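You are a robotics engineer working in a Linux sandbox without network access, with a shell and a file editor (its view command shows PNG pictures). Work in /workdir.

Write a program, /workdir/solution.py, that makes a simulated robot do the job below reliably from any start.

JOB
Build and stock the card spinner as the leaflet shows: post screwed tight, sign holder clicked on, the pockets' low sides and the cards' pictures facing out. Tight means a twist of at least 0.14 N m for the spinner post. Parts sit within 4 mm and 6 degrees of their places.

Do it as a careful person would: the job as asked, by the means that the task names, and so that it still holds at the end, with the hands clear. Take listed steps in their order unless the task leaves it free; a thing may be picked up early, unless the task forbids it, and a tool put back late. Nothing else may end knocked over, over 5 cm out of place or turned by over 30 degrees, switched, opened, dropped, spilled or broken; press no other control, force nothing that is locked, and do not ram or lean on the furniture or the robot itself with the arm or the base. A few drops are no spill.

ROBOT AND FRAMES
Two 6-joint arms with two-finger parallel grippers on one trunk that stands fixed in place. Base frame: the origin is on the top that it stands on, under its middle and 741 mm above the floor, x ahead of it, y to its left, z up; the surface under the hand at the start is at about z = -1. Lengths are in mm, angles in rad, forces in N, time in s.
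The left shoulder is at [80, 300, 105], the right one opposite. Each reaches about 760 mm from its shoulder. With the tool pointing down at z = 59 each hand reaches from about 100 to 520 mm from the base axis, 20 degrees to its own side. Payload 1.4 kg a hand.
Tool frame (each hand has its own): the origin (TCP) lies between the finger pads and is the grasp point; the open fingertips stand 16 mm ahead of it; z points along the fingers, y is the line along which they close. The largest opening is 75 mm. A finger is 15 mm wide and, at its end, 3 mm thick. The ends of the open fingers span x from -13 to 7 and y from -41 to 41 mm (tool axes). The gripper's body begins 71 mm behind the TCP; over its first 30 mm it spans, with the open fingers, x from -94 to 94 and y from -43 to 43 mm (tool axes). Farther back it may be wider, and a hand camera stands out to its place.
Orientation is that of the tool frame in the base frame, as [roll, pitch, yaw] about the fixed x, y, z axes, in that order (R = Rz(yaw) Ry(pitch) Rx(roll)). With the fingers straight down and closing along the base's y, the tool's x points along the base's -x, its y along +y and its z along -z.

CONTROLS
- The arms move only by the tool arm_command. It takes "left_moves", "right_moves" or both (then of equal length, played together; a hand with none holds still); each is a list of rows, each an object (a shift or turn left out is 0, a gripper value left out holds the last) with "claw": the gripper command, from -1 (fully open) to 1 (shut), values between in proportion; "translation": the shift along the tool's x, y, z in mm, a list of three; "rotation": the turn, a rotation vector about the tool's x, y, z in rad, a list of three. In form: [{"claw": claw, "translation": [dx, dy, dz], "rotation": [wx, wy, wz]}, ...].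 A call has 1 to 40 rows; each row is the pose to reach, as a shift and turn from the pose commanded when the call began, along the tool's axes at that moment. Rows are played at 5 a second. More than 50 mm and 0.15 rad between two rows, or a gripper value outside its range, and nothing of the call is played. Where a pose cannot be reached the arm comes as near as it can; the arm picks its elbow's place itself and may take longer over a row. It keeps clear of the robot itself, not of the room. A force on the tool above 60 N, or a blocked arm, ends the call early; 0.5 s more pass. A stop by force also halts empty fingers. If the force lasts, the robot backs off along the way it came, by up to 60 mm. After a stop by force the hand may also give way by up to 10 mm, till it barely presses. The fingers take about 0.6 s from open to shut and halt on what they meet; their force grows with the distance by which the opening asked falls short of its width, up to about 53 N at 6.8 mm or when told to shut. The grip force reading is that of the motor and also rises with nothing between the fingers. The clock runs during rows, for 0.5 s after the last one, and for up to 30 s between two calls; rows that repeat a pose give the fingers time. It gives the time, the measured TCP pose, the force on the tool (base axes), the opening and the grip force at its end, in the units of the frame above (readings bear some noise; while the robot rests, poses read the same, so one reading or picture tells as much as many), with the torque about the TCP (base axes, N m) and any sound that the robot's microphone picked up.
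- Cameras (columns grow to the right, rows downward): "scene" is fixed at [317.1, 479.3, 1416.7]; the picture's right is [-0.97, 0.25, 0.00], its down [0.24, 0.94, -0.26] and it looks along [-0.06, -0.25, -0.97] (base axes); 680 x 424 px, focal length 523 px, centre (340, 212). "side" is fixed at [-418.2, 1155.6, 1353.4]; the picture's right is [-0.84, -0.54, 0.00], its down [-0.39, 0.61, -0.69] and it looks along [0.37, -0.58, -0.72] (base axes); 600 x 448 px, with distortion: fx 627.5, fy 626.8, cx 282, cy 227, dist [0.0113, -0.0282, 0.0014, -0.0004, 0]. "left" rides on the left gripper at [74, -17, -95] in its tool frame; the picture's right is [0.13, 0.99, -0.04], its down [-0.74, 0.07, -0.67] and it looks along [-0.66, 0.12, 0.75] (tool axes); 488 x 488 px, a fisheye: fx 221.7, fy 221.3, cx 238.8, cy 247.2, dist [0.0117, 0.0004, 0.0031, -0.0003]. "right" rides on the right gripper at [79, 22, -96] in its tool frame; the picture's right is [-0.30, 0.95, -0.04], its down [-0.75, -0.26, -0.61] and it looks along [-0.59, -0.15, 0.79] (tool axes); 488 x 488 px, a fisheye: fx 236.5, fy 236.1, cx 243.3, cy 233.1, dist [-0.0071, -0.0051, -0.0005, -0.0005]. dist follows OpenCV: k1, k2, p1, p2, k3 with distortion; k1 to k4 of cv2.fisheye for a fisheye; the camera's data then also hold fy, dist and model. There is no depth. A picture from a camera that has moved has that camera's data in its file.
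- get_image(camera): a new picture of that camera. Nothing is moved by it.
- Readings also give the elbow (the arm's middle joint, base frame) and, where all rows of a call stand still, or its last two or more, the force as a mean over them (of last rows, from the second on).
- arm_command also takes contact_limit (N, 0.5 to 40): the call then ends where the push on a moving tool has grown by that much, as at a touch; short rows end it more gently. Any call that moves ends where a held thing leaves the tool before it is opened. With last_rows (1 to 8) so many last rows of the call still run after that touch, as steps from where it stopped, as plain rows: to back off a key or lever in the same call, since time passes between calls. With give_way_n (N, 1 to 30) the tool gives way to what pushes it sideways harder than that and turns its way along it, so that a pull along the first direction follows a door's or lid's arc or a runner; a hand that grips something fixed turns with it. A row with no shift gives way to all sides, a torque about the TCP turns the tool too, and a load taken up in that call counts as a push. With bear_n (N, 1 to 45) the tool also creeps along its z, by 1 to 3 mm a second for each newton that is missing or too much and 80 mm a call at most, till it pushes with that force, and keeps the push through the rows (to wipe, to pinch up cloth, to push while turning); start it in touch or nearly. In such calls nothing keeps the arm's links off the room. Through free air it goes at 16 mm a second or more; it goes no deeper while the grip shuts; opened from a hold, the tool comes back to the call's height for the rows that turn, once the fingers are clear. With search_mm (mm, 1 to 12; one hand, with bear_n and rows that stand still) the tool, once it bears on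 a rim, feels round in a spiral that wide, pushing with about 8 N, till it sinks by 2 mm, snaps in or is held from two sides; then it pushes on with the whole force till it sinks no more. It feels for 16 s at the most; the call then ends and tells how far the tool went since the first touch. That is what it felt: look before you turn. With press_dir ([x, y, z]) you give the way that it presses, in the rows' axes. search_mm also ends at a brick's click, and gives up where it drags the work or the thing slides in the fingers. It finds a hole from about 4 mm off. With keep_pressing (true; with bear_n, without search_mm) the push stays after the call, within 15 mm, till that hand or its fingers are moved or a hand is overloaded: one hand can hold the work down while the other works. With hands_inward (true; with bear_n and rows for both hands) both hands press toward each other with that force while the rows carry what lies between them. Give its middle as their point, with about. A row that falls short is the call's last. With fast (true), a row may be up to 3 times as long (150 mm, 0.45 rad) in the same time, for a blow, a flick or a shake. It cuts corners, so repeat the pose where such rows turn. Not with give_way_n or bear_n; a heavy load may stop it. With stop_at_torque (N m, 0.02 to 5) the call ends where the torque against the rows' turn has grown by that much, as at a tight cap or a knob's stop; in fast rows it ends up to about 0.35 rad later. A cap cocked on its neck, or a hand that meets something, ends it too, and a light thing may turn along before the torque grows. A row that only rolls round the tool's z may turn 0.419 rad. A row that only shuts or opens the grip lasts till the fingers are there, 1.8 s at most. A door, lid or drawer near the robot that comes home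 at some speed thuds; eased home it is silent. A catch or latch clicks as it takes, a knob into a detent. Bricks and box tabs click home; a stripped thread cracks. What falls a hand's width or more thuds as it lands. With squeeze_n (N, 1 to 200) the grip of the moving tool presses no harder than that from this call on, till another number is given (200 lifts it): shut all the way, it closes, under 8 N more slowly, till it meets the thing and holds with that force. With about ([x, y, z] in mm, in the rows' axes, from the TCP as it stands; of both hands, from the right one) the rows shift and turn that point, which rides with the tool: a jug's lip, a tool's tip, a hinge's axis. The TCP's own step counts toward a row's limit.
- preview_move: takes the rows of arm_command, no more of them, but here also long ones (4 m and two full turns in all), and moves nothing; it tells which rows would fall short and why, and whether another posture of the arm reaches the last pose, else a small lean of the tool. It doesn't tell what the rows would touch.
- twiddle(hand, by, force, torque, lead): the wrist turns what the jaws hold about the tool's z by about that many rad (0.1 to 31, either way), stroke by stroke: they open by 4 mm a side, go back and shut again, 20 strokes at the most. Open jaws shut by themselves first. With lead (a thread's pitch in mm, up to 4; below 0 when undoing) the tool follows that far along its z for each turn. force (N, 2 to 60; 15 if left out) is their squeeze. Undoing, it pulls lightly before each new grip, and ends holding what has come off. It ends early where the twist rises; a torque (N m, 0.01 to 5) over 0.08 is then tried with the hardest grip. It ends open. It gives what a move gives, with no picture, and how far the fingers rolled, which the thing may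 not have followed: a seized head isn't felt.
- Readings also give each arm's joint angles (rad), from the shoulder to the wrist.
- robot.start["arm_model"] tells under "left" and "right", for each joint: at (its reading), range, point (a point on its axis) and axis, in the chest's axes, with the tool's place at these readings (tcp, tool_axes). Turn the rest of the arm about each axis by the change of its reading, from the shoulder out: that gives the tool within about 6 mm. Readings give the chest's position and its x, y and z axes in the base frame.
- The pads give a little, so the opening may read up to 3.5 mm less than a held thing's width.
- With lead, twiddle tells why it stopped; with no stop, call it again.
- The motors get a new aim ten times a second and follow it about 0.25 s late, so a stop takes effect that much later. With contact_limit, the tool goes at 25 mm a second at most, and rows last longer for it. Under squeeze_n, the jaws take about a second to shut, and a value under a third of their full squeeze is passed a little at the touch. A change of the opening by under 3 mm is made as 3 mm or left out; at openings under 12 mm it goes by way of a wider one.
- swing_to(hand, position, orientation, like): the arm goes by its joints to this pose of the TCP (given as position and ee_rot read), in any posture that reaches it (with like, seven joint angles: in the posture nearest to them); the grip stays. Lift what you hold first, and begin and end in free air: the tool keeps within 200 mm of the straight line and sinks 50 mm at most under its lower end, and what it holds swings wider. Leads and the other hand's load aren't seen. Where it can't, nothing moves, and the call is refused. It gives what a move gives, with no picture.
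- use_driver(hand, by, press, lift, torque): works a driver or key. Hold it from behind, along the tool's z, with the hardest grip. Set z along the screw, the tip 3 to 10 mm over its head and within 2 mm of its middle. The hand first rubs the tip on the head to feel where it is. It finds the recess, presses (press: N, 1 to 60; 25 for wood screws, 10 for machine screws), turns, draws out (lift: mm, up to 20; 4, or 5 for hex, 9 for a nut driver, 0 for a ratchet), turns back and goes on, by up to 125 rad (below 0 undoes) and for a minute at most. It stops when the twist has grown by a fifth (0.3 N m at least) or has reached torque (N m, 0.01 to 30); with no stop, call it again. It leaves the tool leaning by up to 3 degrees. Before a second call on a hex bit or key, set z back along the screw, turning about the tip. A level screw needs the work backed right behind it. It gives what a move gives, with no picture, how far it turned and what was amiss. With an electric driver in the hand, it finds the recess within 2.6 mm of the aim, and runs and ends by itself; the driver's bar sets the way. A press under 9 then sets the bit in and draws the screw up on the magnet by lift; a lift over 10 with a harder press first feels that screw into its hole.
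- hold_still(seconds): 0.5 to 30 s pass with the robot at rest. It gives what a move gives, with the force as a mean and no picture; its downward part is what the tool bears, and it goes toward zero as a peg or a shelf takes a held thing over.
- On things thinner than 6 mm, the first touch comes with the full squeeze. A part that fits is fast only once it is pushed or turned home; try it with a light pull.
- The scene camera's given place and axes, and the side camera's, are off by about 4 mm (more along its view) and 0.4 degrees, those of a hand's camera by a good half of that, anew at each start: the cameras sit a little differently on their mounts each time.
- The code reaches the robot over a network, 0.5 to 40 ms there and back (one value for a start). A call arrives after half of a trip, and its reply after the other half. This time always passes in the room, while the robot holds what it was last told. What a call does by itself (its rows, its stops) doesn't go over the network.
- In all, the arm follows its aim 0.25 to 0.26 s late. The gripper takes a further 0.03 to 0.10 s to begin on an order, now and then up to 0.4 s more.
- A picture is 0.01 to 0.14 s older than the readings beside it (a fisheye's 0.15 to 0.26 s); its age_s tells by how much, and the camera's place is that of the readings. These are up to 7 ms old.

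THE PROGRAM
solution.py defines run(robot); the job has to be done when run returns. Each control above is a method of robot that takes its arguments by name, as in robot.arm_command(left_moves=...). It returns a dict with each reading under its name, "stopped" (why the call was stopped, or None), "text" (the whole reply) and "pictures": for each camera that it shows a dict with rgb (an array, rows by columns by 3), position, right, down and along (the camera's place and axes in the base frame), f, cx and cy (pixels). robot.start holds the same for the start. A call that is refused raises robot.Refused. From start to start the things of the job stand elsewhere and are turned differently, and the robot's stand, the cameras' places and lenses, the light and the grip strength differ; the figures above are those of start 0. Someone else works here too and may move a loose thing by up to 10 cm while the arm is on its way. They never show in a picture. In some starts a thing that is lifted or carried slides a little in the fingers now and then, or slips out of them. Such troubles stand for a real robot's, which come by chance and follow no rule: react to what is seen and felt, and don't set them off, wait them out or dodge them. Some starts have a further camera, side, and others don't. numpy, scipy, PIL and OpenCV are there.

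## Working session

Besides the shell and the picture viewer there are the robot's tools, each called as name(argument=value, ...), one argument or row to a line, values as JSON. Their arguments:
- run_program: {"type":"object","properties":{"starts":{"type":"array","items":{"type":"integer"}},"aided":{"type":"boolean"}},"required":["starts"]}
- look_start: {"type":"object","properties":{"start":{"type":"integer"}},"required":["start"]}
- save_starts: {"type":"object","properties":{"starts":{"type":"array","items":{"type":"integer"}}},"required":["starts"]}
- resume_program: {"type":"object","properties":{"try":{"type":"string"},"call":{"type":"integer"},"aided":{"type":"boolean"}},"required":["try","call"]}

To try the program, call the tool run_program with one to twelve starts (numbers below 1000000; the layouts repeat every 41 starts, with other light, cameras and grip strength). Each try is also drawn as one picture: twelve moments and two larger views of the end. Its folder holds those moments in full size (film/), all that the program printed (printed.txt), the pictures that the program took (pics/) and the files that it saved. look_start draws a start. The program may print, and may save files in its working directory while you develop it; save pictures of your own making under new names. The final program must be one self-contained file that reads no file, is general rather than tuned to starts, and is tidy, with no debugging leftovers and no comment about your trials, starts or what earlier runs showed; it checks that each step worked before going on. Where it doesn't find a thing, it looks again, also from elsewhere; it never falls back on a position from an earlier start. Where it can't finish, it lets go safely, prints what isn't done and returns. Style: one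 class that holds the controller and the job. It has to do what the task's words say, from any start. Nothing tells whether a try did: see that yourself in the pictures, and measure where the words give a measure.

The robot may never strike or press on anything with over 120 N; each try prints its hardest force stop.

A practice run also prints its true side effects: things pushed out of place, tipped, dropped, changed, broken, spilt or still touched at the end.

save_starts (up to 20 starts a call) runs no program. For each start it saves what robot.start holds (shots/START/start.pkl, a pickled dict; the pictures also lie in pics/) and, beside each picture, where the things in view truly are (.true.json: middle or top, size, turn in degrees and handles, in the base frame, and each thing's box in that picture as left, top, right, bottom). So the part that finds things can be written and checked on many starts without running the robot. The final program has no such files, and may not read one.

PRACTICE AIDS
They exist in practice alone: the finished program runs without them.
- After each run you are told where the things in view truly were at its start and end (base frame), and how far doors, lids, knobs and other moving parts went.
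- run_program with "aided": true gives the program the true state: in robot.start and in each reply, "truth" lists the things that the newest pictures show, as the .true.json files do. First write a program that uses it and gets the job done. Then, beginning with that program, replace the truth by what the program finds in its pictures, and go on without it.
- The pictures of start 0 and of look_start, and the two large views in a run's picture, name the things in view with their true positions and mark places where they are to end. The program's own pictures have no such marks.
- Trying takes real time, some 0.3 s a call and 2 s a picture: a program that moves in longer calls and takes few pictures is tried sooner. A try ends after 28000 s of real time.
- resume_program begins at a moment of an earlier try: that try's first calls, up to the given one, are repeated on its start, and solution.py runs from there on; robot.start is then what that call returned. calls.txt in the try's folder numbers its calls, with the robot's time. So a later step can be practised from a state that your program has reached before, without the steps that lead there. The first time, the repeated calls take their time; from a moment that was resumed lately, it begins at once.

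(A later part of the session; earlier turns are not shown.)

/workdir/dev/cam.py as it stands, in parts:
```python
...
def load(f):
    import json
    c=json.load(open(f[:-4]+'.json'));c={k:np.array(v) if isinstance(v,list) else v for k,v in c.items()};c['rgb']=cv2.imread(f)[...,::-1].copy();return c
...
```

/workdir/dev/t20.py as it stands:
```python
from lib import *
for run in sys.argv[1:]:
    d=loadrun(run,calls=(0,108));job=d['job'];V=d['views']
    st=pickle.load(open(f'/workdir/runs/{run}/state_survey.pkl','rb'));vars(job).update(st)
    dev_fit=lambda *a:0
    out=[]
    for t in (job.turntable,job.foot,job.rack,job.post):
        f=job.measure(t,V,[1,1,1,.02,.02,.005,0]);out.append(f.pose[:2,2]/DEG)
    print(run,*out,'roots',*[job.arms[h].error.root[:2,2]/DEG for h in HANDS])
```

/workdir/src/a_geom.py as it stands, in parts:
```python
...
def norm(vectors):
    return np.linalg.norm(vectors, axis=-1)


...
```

```bash
cd /workdir/dev && cat >> lib.py <<'E'
def dev_fit(*a): pass
def dev_err(*a): return ''
DEV=SimpleNamespace(miss=[])
E
export OMP_NUM_THREADS=1 OPENBLAS_NUM_THREADS=1; python3 t20.py 028_start1{27,31,33,38} > a.txt 2>&1 & python3 t20.py 028_start1{45,50,59,69} > b.txt 2>&1; wait; cat a.txt b.txt
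```

```text
028_start127 [ 0.57 -0.02] [0.57 0.02] [0.84 0.11] [0.62 0.06] roots [0. 0.] [0. 0.]
028_start131 [ 0.99 -0.14] [0.87 0.06] [ 0.87 -0.05] [ 0.84 -0.43] roots [0. 0.] [0. 0.]
028_start133 [ 0.76 -0.12] [ 0.86 -0.16] [ 0.81 -0.18] [0.83 0.12] roots [0. 0.] [0. 0.]
028_start138 [ 0.82 -0.16] [0.82 0.06] [0.67 0.07] [0.72 0.08] roots [0. 0.] [0. 0.]
028_start145 [ 0.93 -0.08] [0.87 0.12] [0.73 0.54] [0.97 0.26] roots [0. 0.] [0. 0.]
028_start150 [0.63 0.01] [0.68 0.05] [ 0.51 -0.12] [0.63 0.1 ] roots [0. 0.] [0. 0.]
028_start159 [1.08 0.12] [0.99 0.07] [0.86 0.02] [0.99 0.14] roots [0. 0.] [0. 0.]
028_start169 [ 1.07 -0.19] [ 0.94 -0.03] [0.61 1.  ] [1.09 0.03] roots [0. 0.] [0. 0.]
```

```bash
cd /workdir/dev && cat > moves.py <<'E'
import pickle,glob,sys,numpy as np
for f in sorted(glob.glob(f'/workdir/runs/{sys.argv[1]}*/log.pkl')):
    try: V=pickle.load(open(f,'rb'))['views']
    except Exception: continue
    last={};out=[]
    for v in V:
        T=[t for t in v.get('truth') or [] if 'centre' in t]
        for t in T:
            n=t['name']
            if n in('card pocket','sleeved greeting') or sum(u['name']==n for u in T)>1: continue
            if v['call']>112 and n in('thrust bearing','spinner turntable','spinner post','sign holder','oval sign'): continue
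            if n in last and np.linalg.norm(np.subtract(t['centre'],last[n][0]))>12: out.append((n,last[n][1],v['call'],np.subtract(t['centre'],last[n][0]).tolist()))
            last[n]=t['centre'],v['call']
    if out: print(f[14:26],out[:3])
E
python3 moves.py 0[012]
```

```text
013_start0/l [('thrust bearing', 80, 93, [154.0, -151.0, 90.0])]
020_start0/l [('spinner foot', 362, 369, [2.0, 14.0, 0.0]), ('spinner foot', 369, 377, [0.0, -17.0, 0.0])]
022_start0/l [('spinner foot', 403, 419, [-16.0, 0.0, 0.0])]
```

```bash
cd /workdir && wc -l src/*.py && cat src/q_job.py src/r_steps.py
```

```text
  280 src/a_geom.py
  185 src/b_shape.py
  205 src/c_fit.py
  102 src/d_parts.py
  201 src/n_ctrl.py
  265 src/o_plan.py
  142 src/p_hand.py
  176 src/q_job.py
  112 src/r_steps.py
   63 src/y_dev.py
 1731 total

    # ------------------------------------------------------------------------ handling a part

    def root(self, thing):
        return self.root(thing.on) if thing.on else thing

    def as_one(self, thing):
        """The shape, in a thing's frame, of all that it is joined to, and the other bodies."""
        parts = self.stack(self.root(thing))
        return joined([(part.kind.shape, inverse(thing.pose) @ part.pose) for part in parts]), self.bodies(*parts)

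    def refit_stack(self, root, views):
        """Measures where the rack or the spinner stands, and how the turntable is turned, in the
        view that shows it best. Tells whether it is still there."""
        turning = self.turntable.on is root
        base = self.turntable if turning else root
        shape, bodies = self.as_one(base)
        found = [fit([view], shape, base.pose @ turn(2, angle * DEG), [2, 2, 0.3, 0, 0, 0.01 + 0.04 * turning, 0], bodies)
                 for view in views for angle in (range(-32, 33, 8) if turning else [0])]
        shares = np.array([f.share for f in found]).reshape(len(views), -1).max(1)  #D
        found = max(found, key=lambda each: each.share * max(each.count - 70, 0) ** 0.3
                    * (1 - 0.2 * norm(difference(each.pose, base.pose)[3:])))
        plog('stack', [v.call for v in views], shares, found.share, found.count, 'moved', (difference(found.pose, base.pose) * [1, 1, 1, 57, 57, 57])[[0, 1, 2, 5]].round(1), dev_err(base.kind, found.pose))  #D
        if found.count > 80 and found.share > 0.3:
            self.relocate(root, shift(*difference(found.pose, base.pose)[:3]) @ root.pose)
            self.relocate(base, found.pose)
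            return True
        return False

    def refit(self, thing, views):
        """Measures a standing thing afresh; tells whether it is still there."""
        if self.root(thing) is self.foot:
            return self.refit_stack(self.foot, views)
        flat, leaning = len(thing.kind.yaws) > 1, thing.kind.name == "card"
        found = self.measure(thing, views, [1.2, 1.2, 0.5, 0, 0.03 * leaning, 0.015 * flat, 0])
        if found.share > 0.2:
            self.relocate(thing, found.pose)
        return found.share > 0.2

    def check_hold(self, hand, kind):
        """Makes sure that the fingers are as far apart as a kind of part is thick."""
        if not max(kind.thickness - 4, 1) < self.arms[hand].gap < kind.thickness + 2.5:
            raise RuntimeError(f"the {kind.name} is not between the fingers")

    def take_hold(self, hand, thing, grip):
        """Grips a thing, after a last look at it."""
        arm, kind = self.arms[hand], thing.kind
        clear = inverse(thing.pose) @ self.way_out(hand, kind, thing.pose, grip, [thing])[1]
        if not self.travel(hand, self.motors(hand, thing.pose @ clear), kind.opening):
            raise RuntimeError(f"there is no way to the {kind.name}")
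        if not self.refit(thing, [self.look(hand)]):
            raise RuntimeError(f"the {kind.name} is no longer where it was")
        self.settle(hand, thing.pose @ clear, PAD * UP, 1.5)
        self.glide(hand, [shift(z=4) @ thing.pose @ grip])
        self.settle(hand, thing.pose @ grip, PAD * UP, 0.8)
        self.move_fingers(hand, 0, kind.squeeze)
        self.check_hold(hand, kind)
        slip = to_vector(inverse(self.tool(hand)) @ thing.pose @ grip)
        arm.held, arm.in_hand = thing, to_pose(slip * [1, 0, 1, 0, 1, 0]) @ inverse(grip)

    def lift(self, hand):
        """Lifts a thing that has just been gripped out of its seat; a heavy one is weighed on the way."""
        arm, kind = self.arms[hand], self.arms[hand].held.kind
        tool, arm.load = arm.held.pose @ inverse(arm.in_hand), kind.weight
        for height in (3, 6, 9, 12, 16) if kind.weight > 1.3 else ():
            self.glide(hand, [shift(z=height) @ tool], 20)
            per_newton = give(hand, arm.aim)
            arm.load += (arm.joints - arm.aim) @ per_newton / (per_newton @ per_newton) - 0.3
            plog('  load', arm.load)  #D
        self.glide(hand, [shift(z=kind.rise) @ tool], 30)
        self.check_hold(hand, kind)

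    def sight_in(self, hand, seat, hands):
        """Measures the pose of a held thing against its seat, by the cameras of some hands."""
        arm = self.arms[hand]
        thing, views = arm.held, [self.look(each) for each in hands]
        self.check_hold(hand, thing.kind)
        thing.pose = self.tool(hand) @ arm.in_hand
        if not self.refit_stack(self.root(seat.on), views):
            raise RuntimeError(f"the {seat.on.kind.name} is no longer where it was")
        mouth, (shape, bodies) = seat.on.pose @ seat.pose @ shift(z=seat.depth), self.as_one(seat.on)
        for view, (spread, within) in itertools.product(views, ((2.0, np.inf), (0.6, 65))):
            seen = fit([view], shape, seat.on.pose, [spread] * 3 + [0] * 4, bodies, mouth, within)
            plog('  anchor', view.hand, seen.share, seen.count, difference(seat.on.pose, seen.pose)[:3].round(1))  #D
            view.pose = shift(*difference(seat.on.pose, seen.pose)[:3]) @ view.pose
        if seat.on.kind.name == "pocket":
            seat.on.pose = self.measure(seat.on, views, [0.5, 0.5, 0, 0, 0, 0.015, 0]).pose
        turning = 0.03 * (thing is self.turntable)
        found = self.measure(thing, views, [1.5, 0.8, 1.5, 0.006, 0.025, 0.006 + turning, 0],
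                             pivot=self.tool(hand) @ shift(z=PAD))
        thing.pose, arm.in_hand = found.pose, inverse(self.tool(hand)) @ found.pose

    def seen_from(self, goal, hand):
        """Where a held thing is, in the frame of its goal."""
        return (inverse(goal) @ self.tool(hand) @ self.arms[hand].in_hand)[:3, 3]

    def line_up(self, hand, seat, hands):
        """Brings a held thing just over the mouth of its seat."""
        arm = self.arms[hand]
        hover = seat.pose @ shift(arm.held.kind.stand_off, 0, seat.depth + HOVER)
        for _ in range(3):
            self.sight_in(hand, seat, hands)
            miss = difference(arm.held.pose, seat.on.pose @ hover)
            if norm(miss * [1, 1, 0.3, 30, 30, 30]) < 1.2:
                break
            self.settle(hand, seat.on.pose @ hover @ inverse(arm.in_hand), arm.in_hand[:3, 3], 0.6)

    def enter(self, hand, goal, depth):
        """Lowers a held thing in short steps into the mouth of a seat, which begins a depth over
        the goal. Tells whether it got in, and did not come down on the rim."""
        arm, aim = self.arms[hand], depth + HOVER
        mouth = depth - self.size * (STUD - SPINDLE) * arm.held.kind.on_spindle
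        grip, inside = inverse(arm.in_hand), max(mouth - 5, mouth / 2 - 1.2)
        self.glide(hand, [goal @ shift(z=aim + 3) @ grip], 30)
        for aim in np.arange(aim, inside - 7, -3):
            self.glide(hand, [goal @ shift(z=aim) @ grip], 20)
            x, y, height = self.seen_from(goal, hand)
            if height - aim > 4.5 or height < inside - 2:
                break
            if aim >= mouth:
                arm.bias = np.clip(arm.bias - 0.5 * goal[:3, :3] @ [x, y, 0], -8, 8)
                DEV.miss = [round(x, 1), round(y, 1)]  #D
        if height > inside:
            self.play(hand, [arm.aim], press=2 - arm.load)
        plog('PECK', arm.held.kind.name, DEV.miss, self.seen_from(goal, hand).round(1), 'aim', aim, 'mouth', mouth); DEV.miss = []  #D
        return self.seen_from(goal, hand)[2] < inside

    def slide_home(self, hand, goal):
        """Pushes a thing that is in the mouth of its seat down to its goal. On the spindle it is
        held loosely, so that it does not jam."""
        arm = self.arms[hand]
        height, press = self.seen_from(goal, hand)[2], -arm.load
        loosely = {"squeeze_n": 4 + 2 * arm.load} if arm.held.kind.on_spindle else {}
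        while press < 9:
            self.glide(hand, [goal @ shift(z=max(height - 7, -2)) @ inverse(arm.in_hand)], 20, press=press, **loosely)
            before, height = height, self.seen_from(goal, hand)[2]
            if height < 2.5 and press > 2:
                break
            press += 2.5 * (before - height < 2 or height < 2.5)
        plog('HOME', self.seen_from(goal, hand).round(1), press)  #D

    def insert(self, hand, seat):
        """Carries a held thing to its seat and puts it in, with the other hand watching."""
        arm, thing = self.arms[hand], self.arms[hand].held
        above = seat.on.pose @ seat.pose @ shift(thing.kind.stand_off, 0, self.headroom(seat))
        if not self.travel(hand, self.motors(hand, above @ inverse(arm.in_hand))):
            raise RuntimeError(f"there is no way for the {thing.kind.name}")
        self.check_hold(hand, thing.kind)
        thing.pose = self.tool(hand) @ arm.in_hand
        if not seat.depth:
            self.settle(hand, shift(z=-6) @ above @ inverse(arm.in_hand), arm.in_hand[:3, 3], 1.5)
            self.slide_home(hand, seat.on.pose @ seat.pose)
            return
        half = min(thing.kind.shape.corners[:, 1].max(), 44) * (thing.kind.name in ("pocket", "card"))
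        mouth = apply(seat.on.pose @ seat.pose, [(8, y, seat.depth + 2) for y in (-half, 0, half)])
        eye = (self.tool(hand) @ arm.mount)[:3, 3]
        watching = self.aim_camera(OTHER[hand], mouth, 180, self.bodies(), [eye], 0.4)
        for places in SEARCH - [thing.kind.stand_off / 5, 0]:
            self.line_up(hand, seat, (hand, OTHER[hand])[:1 + watching])
            for x, y in places:
                goal = seat.on.pose @ seat.pose @ shift(x, y)
                if self.enter(hand, goal, seat.depth):
                    self.slide_home(hand, goal)
                    return
            self.glide(hand, [above @ inverse(arm.in_hand)])
        raise RuntimeError(f"the {thing.kind.name} does not go in")

    def let_go(self, hand):
        """Opens the fingers and draws them clear of the thing that they held."""
        arm = self.arms[hand]
        thing, arm.held, arm.load = arm.held, None, 0.0
        self.play(hand, [arm.aim])
        self.play(hand, [(arm.aim + 2 * arm.joints) / 3])    # so that the hand does not spring when it opens
        pose = self.tool(hand) @ arm.in_hand
        self.move_fingers(hand, thing.kind.opening)
        self.glide(hand, [self.way_out(hand, thing.kind, pose, inverse(arm.in_hand), [thing, thing.on])[1]])

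    # ------------------------------------------------------------------------ the job's steps

    def arc(self, hand, grip):
        """The longest clockwise run of grips, around the post's axis, that a hand can go through."""
        grips = [turn(2, angle * DEG) @ grip for angle in range(0, -360, -6)]
        axis = shift(*self.post.pose[:3, 3])
        free = [self.strain(hand, axis @ each, self.post.kind.opening, [self.post]) < 4 for each in grips]
        runs = itertools.groupby(zip(free * 2, grips * 2), key=lambda pair: pair[0])
        run = max(([each for _, each in pairs] for reached, pairs in runs if reached), key=len, default=[])
        return run[max(0, len(run) // 2 - 15):][:31]

    def screw_on(self, hand):
        """Turns the held post on its stud, stroke by stroke, till the twist shows that it is tight.
        Where the foot turns along before that, the hand presses it down harder."""
        arm, post, press, strokes, heights = self.arms[hand], self.post, 4.0, [], []
        post.pose = self.foot.pose @ shift(z=self.size * SPINDLE)
        arc = self.arc(hand, shift(z=THREAD / 2) @ inverse(arm.in_hand))
        first = int(np.argmin([norm(difference(grip, self.tool(hand))[3:]) for grip in arc]))
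        for _ in range(450 // len(arc)):
            tools = [shift(*post.pose[:3, 3]) @ grip for grip in arc]
            aims = [self.motors(hand, shift(*arm.bias) @ tool) for tool in tools]
            friction = np.median(strokes[1:], 0) if strokes[1:] else np.full(len(arc), np.inf)
            twists, firm = np.zeros(len(arc)), 0
            for end in range(first // 3 * 3 + 3, len(arc), 3):
                self.play(hand, aims[max(first, end - 2):end + 1], press=press)
                twists[end] = self.reply[hand + "_torque"][2]
                firm = firm + 1 if twists[end] - friction[end] > TIGHT else 0
                if firm == 2:
                    break
            strokes.append(twists)
            plog('TWIST', press, twists[3::3])  #D
            self.play(hand, [arm.aim], press=0)
            self.move_fingers(hand, post.kind.opening)
            before, views = self.turntable.pose, [self.look(each) for each in HANDS]
            self.refit_stack(self.foot, views)
            heights.append(self.measure(post, views, [0.5, 0.5, 3, 0, 0, 0, 0]).pose[2, 3])
            plog('STANDING', heights[0] - heights[-1], tr('post'), tr('foot'))  #D
            if firm == 2 and heights[0] - heights[-1] > 0.4 * THREAD:
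                return
            if norm(difference(self.turntable.pose, before)[3:]) > 0.15:
                press = min(press + 6, 16)
            self.play(hand, aims[end::-1], press=0)
            self.settle(hand, shift(*post.pose[:3, 3]) @ arc[0], PAD * UP, 1.6)
            self.move_fingers(hand, 0)
            first = 0
        raise RuntimeError("the post does not get tight")

    def click_on(self, hand):
        """Presses the held holder down, harder and harder, till it is heard to snap on."""
        arm = self.arms[hand]
        for press in range(6, 40, 3):
            if "snap" in self.heard or "click" in self.heard or not self.play(hand, [arm.aim], press=press):
                break
        plog('PRESS', press, self.seen_from(self.holder.pose, hand), self.heard)  #D
        self.play(hand, [arm.aim], press=0)

    def spin(self, angle):
        """Turns the turntable toward an angle, by a pocket or a card on it."""
        hand, part, grip, steps = self.plan_spin(angle)
        plog('SPIN', hand, part.kind.name, angle / DEG, steps[-1] / DEG)  #D
        self.take_hold(hand, part, grip)
        grip = inverse(self.turntable.pose) @ self.tool(hand)
        tools = [self.turntable.pose @ turn(2, step) @ grip for step in steps[-1] * eased(1.5 * len(steps))]
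        self.play(hand, [self.motors(hand, shift(*self.arms[hand].bias) @ tool) for tool in tools], press=1.5)
        self.relocate(self.turntable, self.turntable.pose @ turn(2, steps[-1]))
        self.let_go(hand)
        self.refit_stack(self.foot, [self.look(hand)])

    def carry_out(self, move):
        """Takes a part to a seat, makes it fast, and checks that it sits there."""
        hand, thing, seat = move.hand, move.thing, move.seat
        plog('MOVE', thing.kind.name, hand, move.cost, 'to', seat.on.kind.name, 'pitch', round(np.arctan2(-move.grip[2, 0], -move.grip[2, 2]) / DEG), apply(move.grip, PAD * UP).round(), 'call', DEV.calls, 't', self.reply['time_s'])  #D
        self.take_hold(hand, thing, move.grip)
        thing.on, self.heard = None, ""
        self.lift(hand)
        self.insert(hand, seat)
        thing.pose, thing.on = seat.on.pose @ seat.pose, seat.on
        if thing is self.post and seat.on is self.foot:
            self.screw_on(hand)
        if thing is self.holder and seat.on is self.post:
            self.click_on(hand)
        self.let_go(hand)
        views = [self.look(each) for each in HANDS]
        if seat.depth:
            self.refit_stack(self.root(thing), views)
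        leans = [thing.pose @ turn(1, angle * DEG) for angle in (0, 3, 6)[:3 if thing.kind.name == "card" else 1]]
        found = self.measure(thing, views, [1.5, 1.5, 3, 0.02, 0.02, 0.02, 0], leans)
        plog('DONE', thing.kind.name, found.share, found.count, (found.change[:6] * [1, 1, 1, 57, 57, 57]).round(1), dev_err(thing.kind, thing.pose), self.heard)  #D
        if seat.on.kind.name == "pocket":
            thing.kind = self.kinds["stocked card"]

    def mount(self, parts):
        """Puts all the parts of one kind on the spinner."""
        while waiting := [part for part in parts if self.root(part) is not self.foot]:
            move = self.next_move(waiting)
            if move.spin:
                self.spin(move.spin)
            else:
                self.carry_out(move)
            self.park_both()
            DEV.n += 1; dev_state(self, '%s%d' % (parts[0].kind.name, len(waiting)) + 's' * bool(move.spin))  #D

    def park_both(self):
        for hand in HANDS * 2:
            self.park(hand)

    def build(self):
        self.park_both()
        for parts in ([self.bearing], [self.turntable], [self.post], self.pockets, self.cards,
                      [self.holder], [self.sign]):
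            self.mount(parts)
```

```bash
cd /workdir && cat src/p_hand.py src/n_ctrl.py
```

```text
    # ------------------------------------------------------------------------ planning a move

    def strain(self, hand, tool, gap, touching):
        """How near a tool pose brings an arm to the end of its reach, or to other things."""
        joints = self.motors(hand, tool)
        room = joint_room(joints)
        clearance = self.clearance(hand, joints, gap, touching=touching) if room > 0.03 else 0
        if clearance < 2:
            return np.inf
        stretch = norm(chain(hand, joints)[0][3] - ARM_ROOT[hand])
        return (3 * max(0, 1 - clearance / 16) ** 2 + max(0, 1 - room / 0.2) ** 2
                + max(0, stretch - 400) / 100 + 0.3 * joints[4] ** 2)

    def way_out(self, hand, kind, pose, grip, touching=()):
        """The strain and the pose at which the open fingers are clear of a thing: above it, drawn
        back from it, or beside it."""
        tool = pose @ grip
        height = kind.shape.corners[:, 2].max() - apply(grip, PAD * UP)[2] + 22
        width = 18 - apply(inverse(grip), kind.shape.corners)[:, 0].min()
        ways = [(0.0, height * UP), (0.0, tool[:3, 2] * height / tool[2, 2]),
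                (1.0, -width * unit(tool[:3, 0] * [1, 1, 0]) / abs(tool[2, 2]))]
        best = np.inf, shift(z=height) @ tool
        for detour, way in ways:
            if detour < best[0]:
                clear = shift(*way) @ tool
                best = min(best, (detour + self.strain(hand, clear, kind.opening, touching), clear), key=FIRST)
        return best

    def awkwardness(self, hand, kind, pose, grip, rise, touching):
        """The greatest strain in gripping a thing at a pose, lifting it there and leaving it."""
        worst = 0
        for height in (rise, 0):
            worst = max(worst, self.strain(hand, shift(z=height) @ pose @ grip, kind.opening, touching))
            if worst == np.inf:
                return worst
        return max(worst, self.way_out(hand, kind, pose, grip, touching)[0])

    def stack(self, thing):
        """A thing and all that sits on it."""
        return [thing] + [each for other in self.things if other.on is thing for each in self.stack(other)]

    def seats(self, kind):
        """The free seats for a kind of part on the spinner."""
        parts = self.stack(self.foot)
        taken = [part.pose[:3, 3] for part in parts if part.kind.name.endswith(kind.name)]
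        return [SimpleNamespace(on=host, pose=pose, depth=kind.depth)
                for host in parts if host.kind.name == kind.host for pose in kind.seats
                if all(norm((host.pose @ pose)[:3, 3] - place) > 20 for place in taken)]

    def headroom(self, seat):
        """How high over its seat a thing is clear of it."""
        return seat.depth + HOVER + 6 + self.size * (HIGH_WALL - LOW_WALL) * (seat.on.kind.name == "pocket")

    def ways_to_take(self, thing):
        """The cost, hand and grip of each way to pick a thing up, and its turn that the grip is for."""
        kind, ways = thing.kind, []
        for grip, hand in itertools.product(kind.grips, HANDS):
            strain, angle = min((self.awkwardness(hand, kind, thing.pose @ turn(2, angle), grip, kind.rise, [thing]),
                                 angle) for angle in kind.alike)
            cost = strain + 2.5 * (1 + grip[2, 2]) + (apply(grip, PAD * UP)[1] / 30) ** 2
            ways.append((cost, hand, grip, angle))
        return sorted(ways, key=FIRST)

    def plan(self, things, seats, spins=(0.0,)):
        """The least awkward way to take one of some things to one of some seats, after one of
        some turns of the turntable."""
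        best, unspun = SimpleNamespace(cost=np.inf), self.turntable.pose
        ways = [(*way, thing) for thing in things for way in self.ways_to_take(thing)]
        for spin in sorted(spins, key=abs):
            self.relocate(self.turntable, unspun @ turn(2, spin))
            toil, tried = (0.8 + 0.2 * abs(spin)) * (spin != 0), set()
            for cost, hand, grip, angle, thing in sorted(ways, key=FIRST):
                if cost + toil >= best.cost or (hand, id(grip)) in tried:
                    continue
                tried.add((hand, id(grip)))
                for seat in seats:
                    total = cost + toil + self.awkwardness(hand, thing.kind, seat.on.pose @ seat.pose, grip,
                                                           self.headroom(seat), [thing, seat.on])
                    if total < best.cost:
                        turned = SimpleNamespace(**{**vars(seat), "pose": seat.pose @ turn(2, -angle)})
                        best = SimpleNamespace(cost=total, thing=thing, hand=hand, spin=spin, seat=turned,
                                               grip=turn(2, angle) @ grip)
        self.relocate(self.turntable, unspun)
        return best

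    def resting_places(self, kind):
        """Seats away from the spinner, where a part can be left and gripped anew."""
        if kind.name in ("pocket", "card"):
            row = CARD_ROW * (kind.name == "card")
            places = [(self.rack, (x, row, RACK), TAB, (0, np.pi)) for x in RACK_PLACES]
        else:
            yaws = np.arange(0, 180, 30) * DEG if kind.name == "sign" else [0]
            places = [(self.board, place, 0, yaws) for place in rim(60, 0, 4)[:, :3]]
            places += [(self.rack, (x, 42, RACK), 0, yaws) for x in RACK_PLACES[::2]]
        seats = [SimpleNamespace(on=on, pose=upright(self.size * np.array(place), yaw), depth=self.size * depth)
                 for on, place, depth, yaws in places for yaw in yaws]
        return [seat for seat in seats if all(norm((seat.on.pose @ seat.pose - thing.pose)[:3, 3]) > 25
                                              for thing in self.things if thing is not seat.on)]

    def plan_relay(self, thing, seats, spins):
        """The least awkward way to set a thing down so that it can be taken on to one of some seats."""
        options, pose = [(np.inf, None)], thing.pose
        for place in self.resting_places(thing.kind):
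            first = self.plan([thing], [place])
            if first.cost < min(options, key=FIRST)[0]:
                thing.pose = place.on.pose @ place.pose
                options.append((first.cost + self.plan([thing], seats, spins).cost, first))
                thing.pose = pose
        return min(options, key=FIRST)

    def plan_spin(self, angle):
        """The hand, the pocket or card and the grip that take the turntable farthest toward an
        angle, and the steps of that turn."""
        unspun, steps = self.turntable.pose, []
        options = [(0.0, hand, part, grip) for part in self.stack(self.turntable)[1:] if len(self.stack(part)) == 1
                   for grip in part.kind.grips if abs(apply(grip, PAD * UP)[1]) < 1 for hand in HANDS]
        for step in np.linspace(0, angle, int(abs(angle) / 0.11) + 2):
            self.relocate(self.turntable, unspun @ turn(2, step))
            going = [(max(cost, self.awkwardness(hand, part.kind, part.pose, grip, 0, [part]) + 1 + grip[2, 2]),
                      hand, part, grip) for cost, hand, part, grip in options]
            going = [option for option in going if option[0] < 3]
            if not going:
                break
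            options, steps = going, steps + [step]
        self.relocate(self.turntable, unspun)
        if len(steps) < 2:
            raise RuntimeError("no hand can turn the turntable")
        return *min(options, key=lambda option: option[0] + (option[2].kind.name != "pocket"))[1:], steps

    def next_move(self, waiting):
        """The plan for the next of some parts of one kind: to its seat, or to a better place."""
        seats = self.seats(waiting[0].kind)
        spinning = waiting[0].kind.name in ("pocket", "card") and len(self.stack(self.turntable)) > 1
        spins = np.arange(-168, 181, 12) * DEG if spinning else [0.0]
        move = self.plan(waiting, seats, spins)
        if move.cost > 5:
            cost, relay = min((self.plan_relay(thing, seats, spins) for thing in waiting), key=FIRST)
            move = relay if cost + 1 < move.cost else move
        if move.cost == np.inf:
            raise RuntimeError(f"no hand can take the {waiting[0].kind.name} to its place")
        return move


# ---------------------------------------------------------------------------- the robot and its job

OPEN, HOVER = 75.0, 6.0
# Rounds of places, off the middle of a seat, at which a part is tried.
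SEARCH = 1.5 * np.array([[(0, 0), (0, 1), (0, -1)], [(0, 0), (1, 0), (-1, 0)], [(0, 0), (1, 1), (-1, -1)],
                         [(0, 0), (1, -1), (-1, 1)], [(0, 2), (0, -2), (2, 0)]])
TIGHT = 0.24    # N m: well above the twist that is asked, for the reading is rough
REST = np.array([0.0, -0.35, 0.1, 1.3, 0.0, 0.0])
PARKED = np.array([0.0, -0.55, -0.05, 1.4, 0.0, 0.0])
FIRST = operator.itemgetter(0)
OTHER = {"left": "right", "right": "left"}
MIRROR = {"left": np.ones(6), "right": np.array([-1.0, 1, 1, 1, -1, -1])}
# High postures of the left arm, between the arms' roots, from which it overlooks the top.
OVERLOOKS = np.array([(-0.6, -0.1, 0.2, 1.4, 0.6, 1.2), (-0.7, 0.1, -0.4, 1.3, -0.2, 1.5),
                      (-0.4, -0.3, 0.4, 0.8, -0.3, 0.6), (0.0, -0.4, 0.3, 1.4, -0.6, -0.6),
                      (0.0, -0.5, 0.2, 1.4, -0.5, -1.1), (-0.4, -0.2, 0.1, 1.3, -0.4, -1.1),
                      (-0.5, 0.2, -0.6, 1.4, -0.2, -1.1), (-0.3, -0.1, 0.1, 1.4, 0.8, -1.5),
                      (-0.4, -0.2, 0.2, 1.4, 0.7, -0.9), REST])


class SpinnerJob:
    """Drives the arms, keeps track of the parts, and builds the spinner."""

    def __init__(self, robot):
        self.robot = robot
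        self.arms = {hand: SimpleNamespace(error=arm_error(hand, np.zeros(15)), swing=None, held=None,
                                           load=0.0, bias=np.zeros(3), space=[None])
                     for hand in HANDS}
        self.size, self.floor, self.things, self.heard = 0.94, -5.0, [], ""
        self.kinds, self.rng = kit(self.size), np.random.default_rng(0)
        self.note(robot.start)
        for arm in self.arms.values():
            arm.aim, arm.sent, arm.press = arm.joints, arm.read, 0.0

    # ------------------------------------------------------------------------ moving

    def note(self, reply):
        """Takes over a reply's readings."""
        self.reply = reply
        self.heard += reply.get("text", "").partition("heard:")[2].partition("\n")[0]
        for hand, arm in self.arms.items():
            arm.read = shift(*reply[hand + "_position"])
            arm.read[:3, :3] = Rotation.from_euler("xyz", reply[hand + "_ee_rot"]).as_matrix()
            arm.joints, arm.gap = solve(hand, arm.read), reply[hand + "_finger_gap"]
            swing = arm.joints[0]
            arm.swing = np.clip(swing if arm.swing is None else arm.swing,
                                swing - FIRST_JOINT_PLAY, swing + FIRST_JOINT_PLAY)

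    def sag(self, hand, joints):
        return sag(hand, joints, self.arms[hand].load)

    def bent(self, hand):
        """The joint angles with the play and sag that the motors do not see."""
        arm = self.arms[hand]
        return np.r_[arm.swing, arm.joints[1:]] + self.sag(hand, arm.joints)

    def tool(self, hand):
        """Where the tool truly is."""
        return true_pose(hand, self.bent(hand), self.arms[hand].error)

    def motors(self, hand, tool):
        """The motor angles at which the tool truly has a pose."""
        error = self.arms[hand].error
        joints = solve(hand, inverse(error.root) @ tool)
        return joints - error.joints - self.sag(hand, joints)

    def play(self, hand, aims, gap=None, press=None, **options):
        """Commands a series of motor angles; tells whether the arm followed to the end.

        The soft joints are aimed so far beyond them that they bear what is held, or press down."""
        arm, steps = self.arms[hand], []
        press = -arm.load if press is None else press
        sent, force = arm.sent, arm.press
        for aim in aims + aims[-1:] * int(abs(press - force) / 3 + 1 - len(aims)):
            force += np.clip(press - force, -3, 3)
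            beyond = np.clip(aim + force * give(hand, aim), JOINT_LOW, JOINT_HIGH)
            way = difference(forward(hand, beyond), sent)
            count = int(max(norm(way[:3]) / 49, norm(way[3:]) / 0.147)) + 1
            for _ in range(count):
                sent = nudged(sent, way / count)
                steps.append((aim, sent, force))
        claw = {} if gap is None else {"claw": float(1 - 2 * gap / OPEN)}
        for first in range(0, len(steps), 40):
            vectors = [to_vector(inverse(arm.sent) @ step[1]).tolist() for step in steps[first:first + 40]]
            rows = [{"translation": vector[:3], "rotation": vector[3:], **claw} for vector in vectors]
            self.note(self.robot.arm_command(**{hand + "_moves": rows}, **options))
            arm.aim, arm.sent, arm.press = steps[first + len(rows) - 1]
            dev_call(self, hand, len(rows))  #D
            if self.reply["stopped"] or "out of reach" in self.reply["text"]:
                self.aim_afresh(hand)
                return False
        return True

    def aim_afresh(self, hand):
        """Makes the present pose the commanded one, from which later rows count."""
        arm = self.arms[hand]
        arm.aim = np.clip(arm.joints, JOINT_LOW, JOINT_HIGH)
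        arm.sent, arm.press = forward(hand, arm.aim), 0.0
        angles = Rotation.from_matrix(arm.sent[:3, :3]).as_euler("xyz")
        self.note(self.robot.swing_to(hand=hand, position=arm.sent[:3, 3].tolist(),
                                      orientation=angles.tolist()))
        dev_call(self, hand, 0)  #D

    def follow(self, hand, postures, pace=1.0, **options):
        """Moves by the joints through postures, easing in and out."""
        aims, start = [], self.arms[hand].aim
        for goal in postures:
            poses = [forward(hand, joints) for joints in np.linspace(start, goal, 9)]
            steps = np.array([difference(*pair) for pair in zip(poses, poses[1:])])
            rows = 8 * max(norm(steps[:, :3]).max() / 45, norm(steps[:, 3:]).max() / 0.135) / pace
            aims += [start + (goal - start) * part for part in eased(rows)]
            start = goal
        return self.play(hand, aims, **options)

    def glide(self, hand, tools, speed=50.0, **options):
        """Moves the tool along straight lines through poses."""
        arm, aims = self.arms[hand], []
        start = forward(hand, arm.aim)
        for tool in tools:
            joints = self.motors(hand, shift(*arm.bias) @ tool)
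            if joint_room(joints) < -0.1:
                raise RuntimeError("a pose is out of reach")
            way = difference(forward(hand, joints), start)
            rows = max(5 * norm(way[:3]) / speed, norm(way[3:]) / 0.1)
            aims += [solve(hand, nudged(start, way * part)) for part in eased(rows)]
            start = nudged(start, way)
        return self.play(hand, aims, **options)

    def settle(self, hand, tool, point, tolerance=0.5, stroke=4.0):
        """Brings a point of the tool's frame to its place. Each try comes from above, so that the
        joints' friction leaves the same miss, and the next one allows for it."""
        arm = self.arms[hand]
        for attempt in range(7):
            miss = apply(tool, point) - apply(self.tool(hand), point)
            if attempt: DEV.miss.append(miss.round(1))  #D
            if attempt:
                if norm(miss * [1, 1, 0.4]) < tolerance:
                    break
                arm.bias = np.clip(arm.bias + miss * (1.0 if attempt == 1 else 0.7), -8, 8)
            self.glide(hand, [shift(z=stroke) @ tool, tool], 30)
        plog('   settle', *DEV.miss, 'bias', self.arms[hand].bias.round(1)); DEV.miss = []  #D

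    def move_fingers(self, hand, gap, squeeze=200):
        self.play(hand, [self.arms[hand].aim] * 4, gap, press=0, squeeze_n=squeeze)

    # ------------------------------------------------------------------------ looking

    def look(self, hand):
        """A view through a hand's camera, once the arm has come to rest."""
        before = self.tool(hand)  #D
        self.note(self.robot.hold_still(seconds=0.5))
        DEV.log.append(('look', hand, self.arms[hand].aim.copy(), self.arms[hand].joints.copy(), {k: v for k, v in self.reply.items() if k not in ('pictures', 'truth')}, difference(self.tool(hand), before)))  #D
        picture = self.robot.get_image(camera=hand)["pictures"][hand]
        view = SimpleNamespace(hand=hand, rgb=np.array(picture["rgb"]), lens=lens_of(picture),
                               mount=inverse(self.arms[hand].read) @ camera_pose(picture),
                               joints=self.bent(hand),
                               stance={each: (self.bent(each), self.arms[each].gap) for each in HANDS})
        dev_view(self, view)  #D
        return self.situate(prepare(view))

    def situate(self, view):
        """Works out where a view was taken from, and where the arms were."""
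        arm = self.arms[view.hand]
        arm.mount = nudged(view.mount, arm.error.mount)
        view.pose = true_pose(view.hand, view.joints, arm.error) @ arm.mount
        pads = itertools.product((-20, -15, -10), view.stance[view.hand][1] * np.array([-0.5, 0.5]),
                                 (-25, -30, -35, -40))
        view.finger_pixels = project(view.lens, apply(inverse(arm.mount), list(pads)))
        view.robot = []
        for hand, (joints, gap) in view.stance.items():
            error = self.arms[hand].error
            view.robot += arm_bodies(hand, joints + error.joints, gap, error.root)
        return view

    def calibrate(self, views):
        """Finds the arms' errors from views, and the places of the room that these show."""
        matches = match_views(views)
        errors = calibrate(views, matches)
        for hand in HANDS:
            self.arms[hand].error = errors[hand]
            plog(hand, errors[hand].joints / DEG, errors[hand].root[:3, 3], errors[hand].mount[:3], len(matches[0]))  #D
        for view in views:
            self.situate(view)
        return point_cloud(views, matches)

    def overlook(self):
        """Raises both hands and takes views of the whole top."""
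        for hand, arm in self.arms.items():
            raised = solve(hand, nudged(arm.read, np.r_[0, 0, 45, -0.14 * chain(hand, arm.joints)[1][1]]))
            self.follow(hand, [np.minimum(raised, JOINT_HIGH), np.r_[arm.joints[0], REST[1:]]], gap=OPEN)
        for hand in HANDS:
            self.follow(hand, [REST])
            self.aim_afresh(hand)
        views = []
        for hand in HANDS:
            for posture in OVERLOOKS:
                self.follow(hand, [posture * MIRROR[hand]])
                views.append(self.look(hand))
        return views
```

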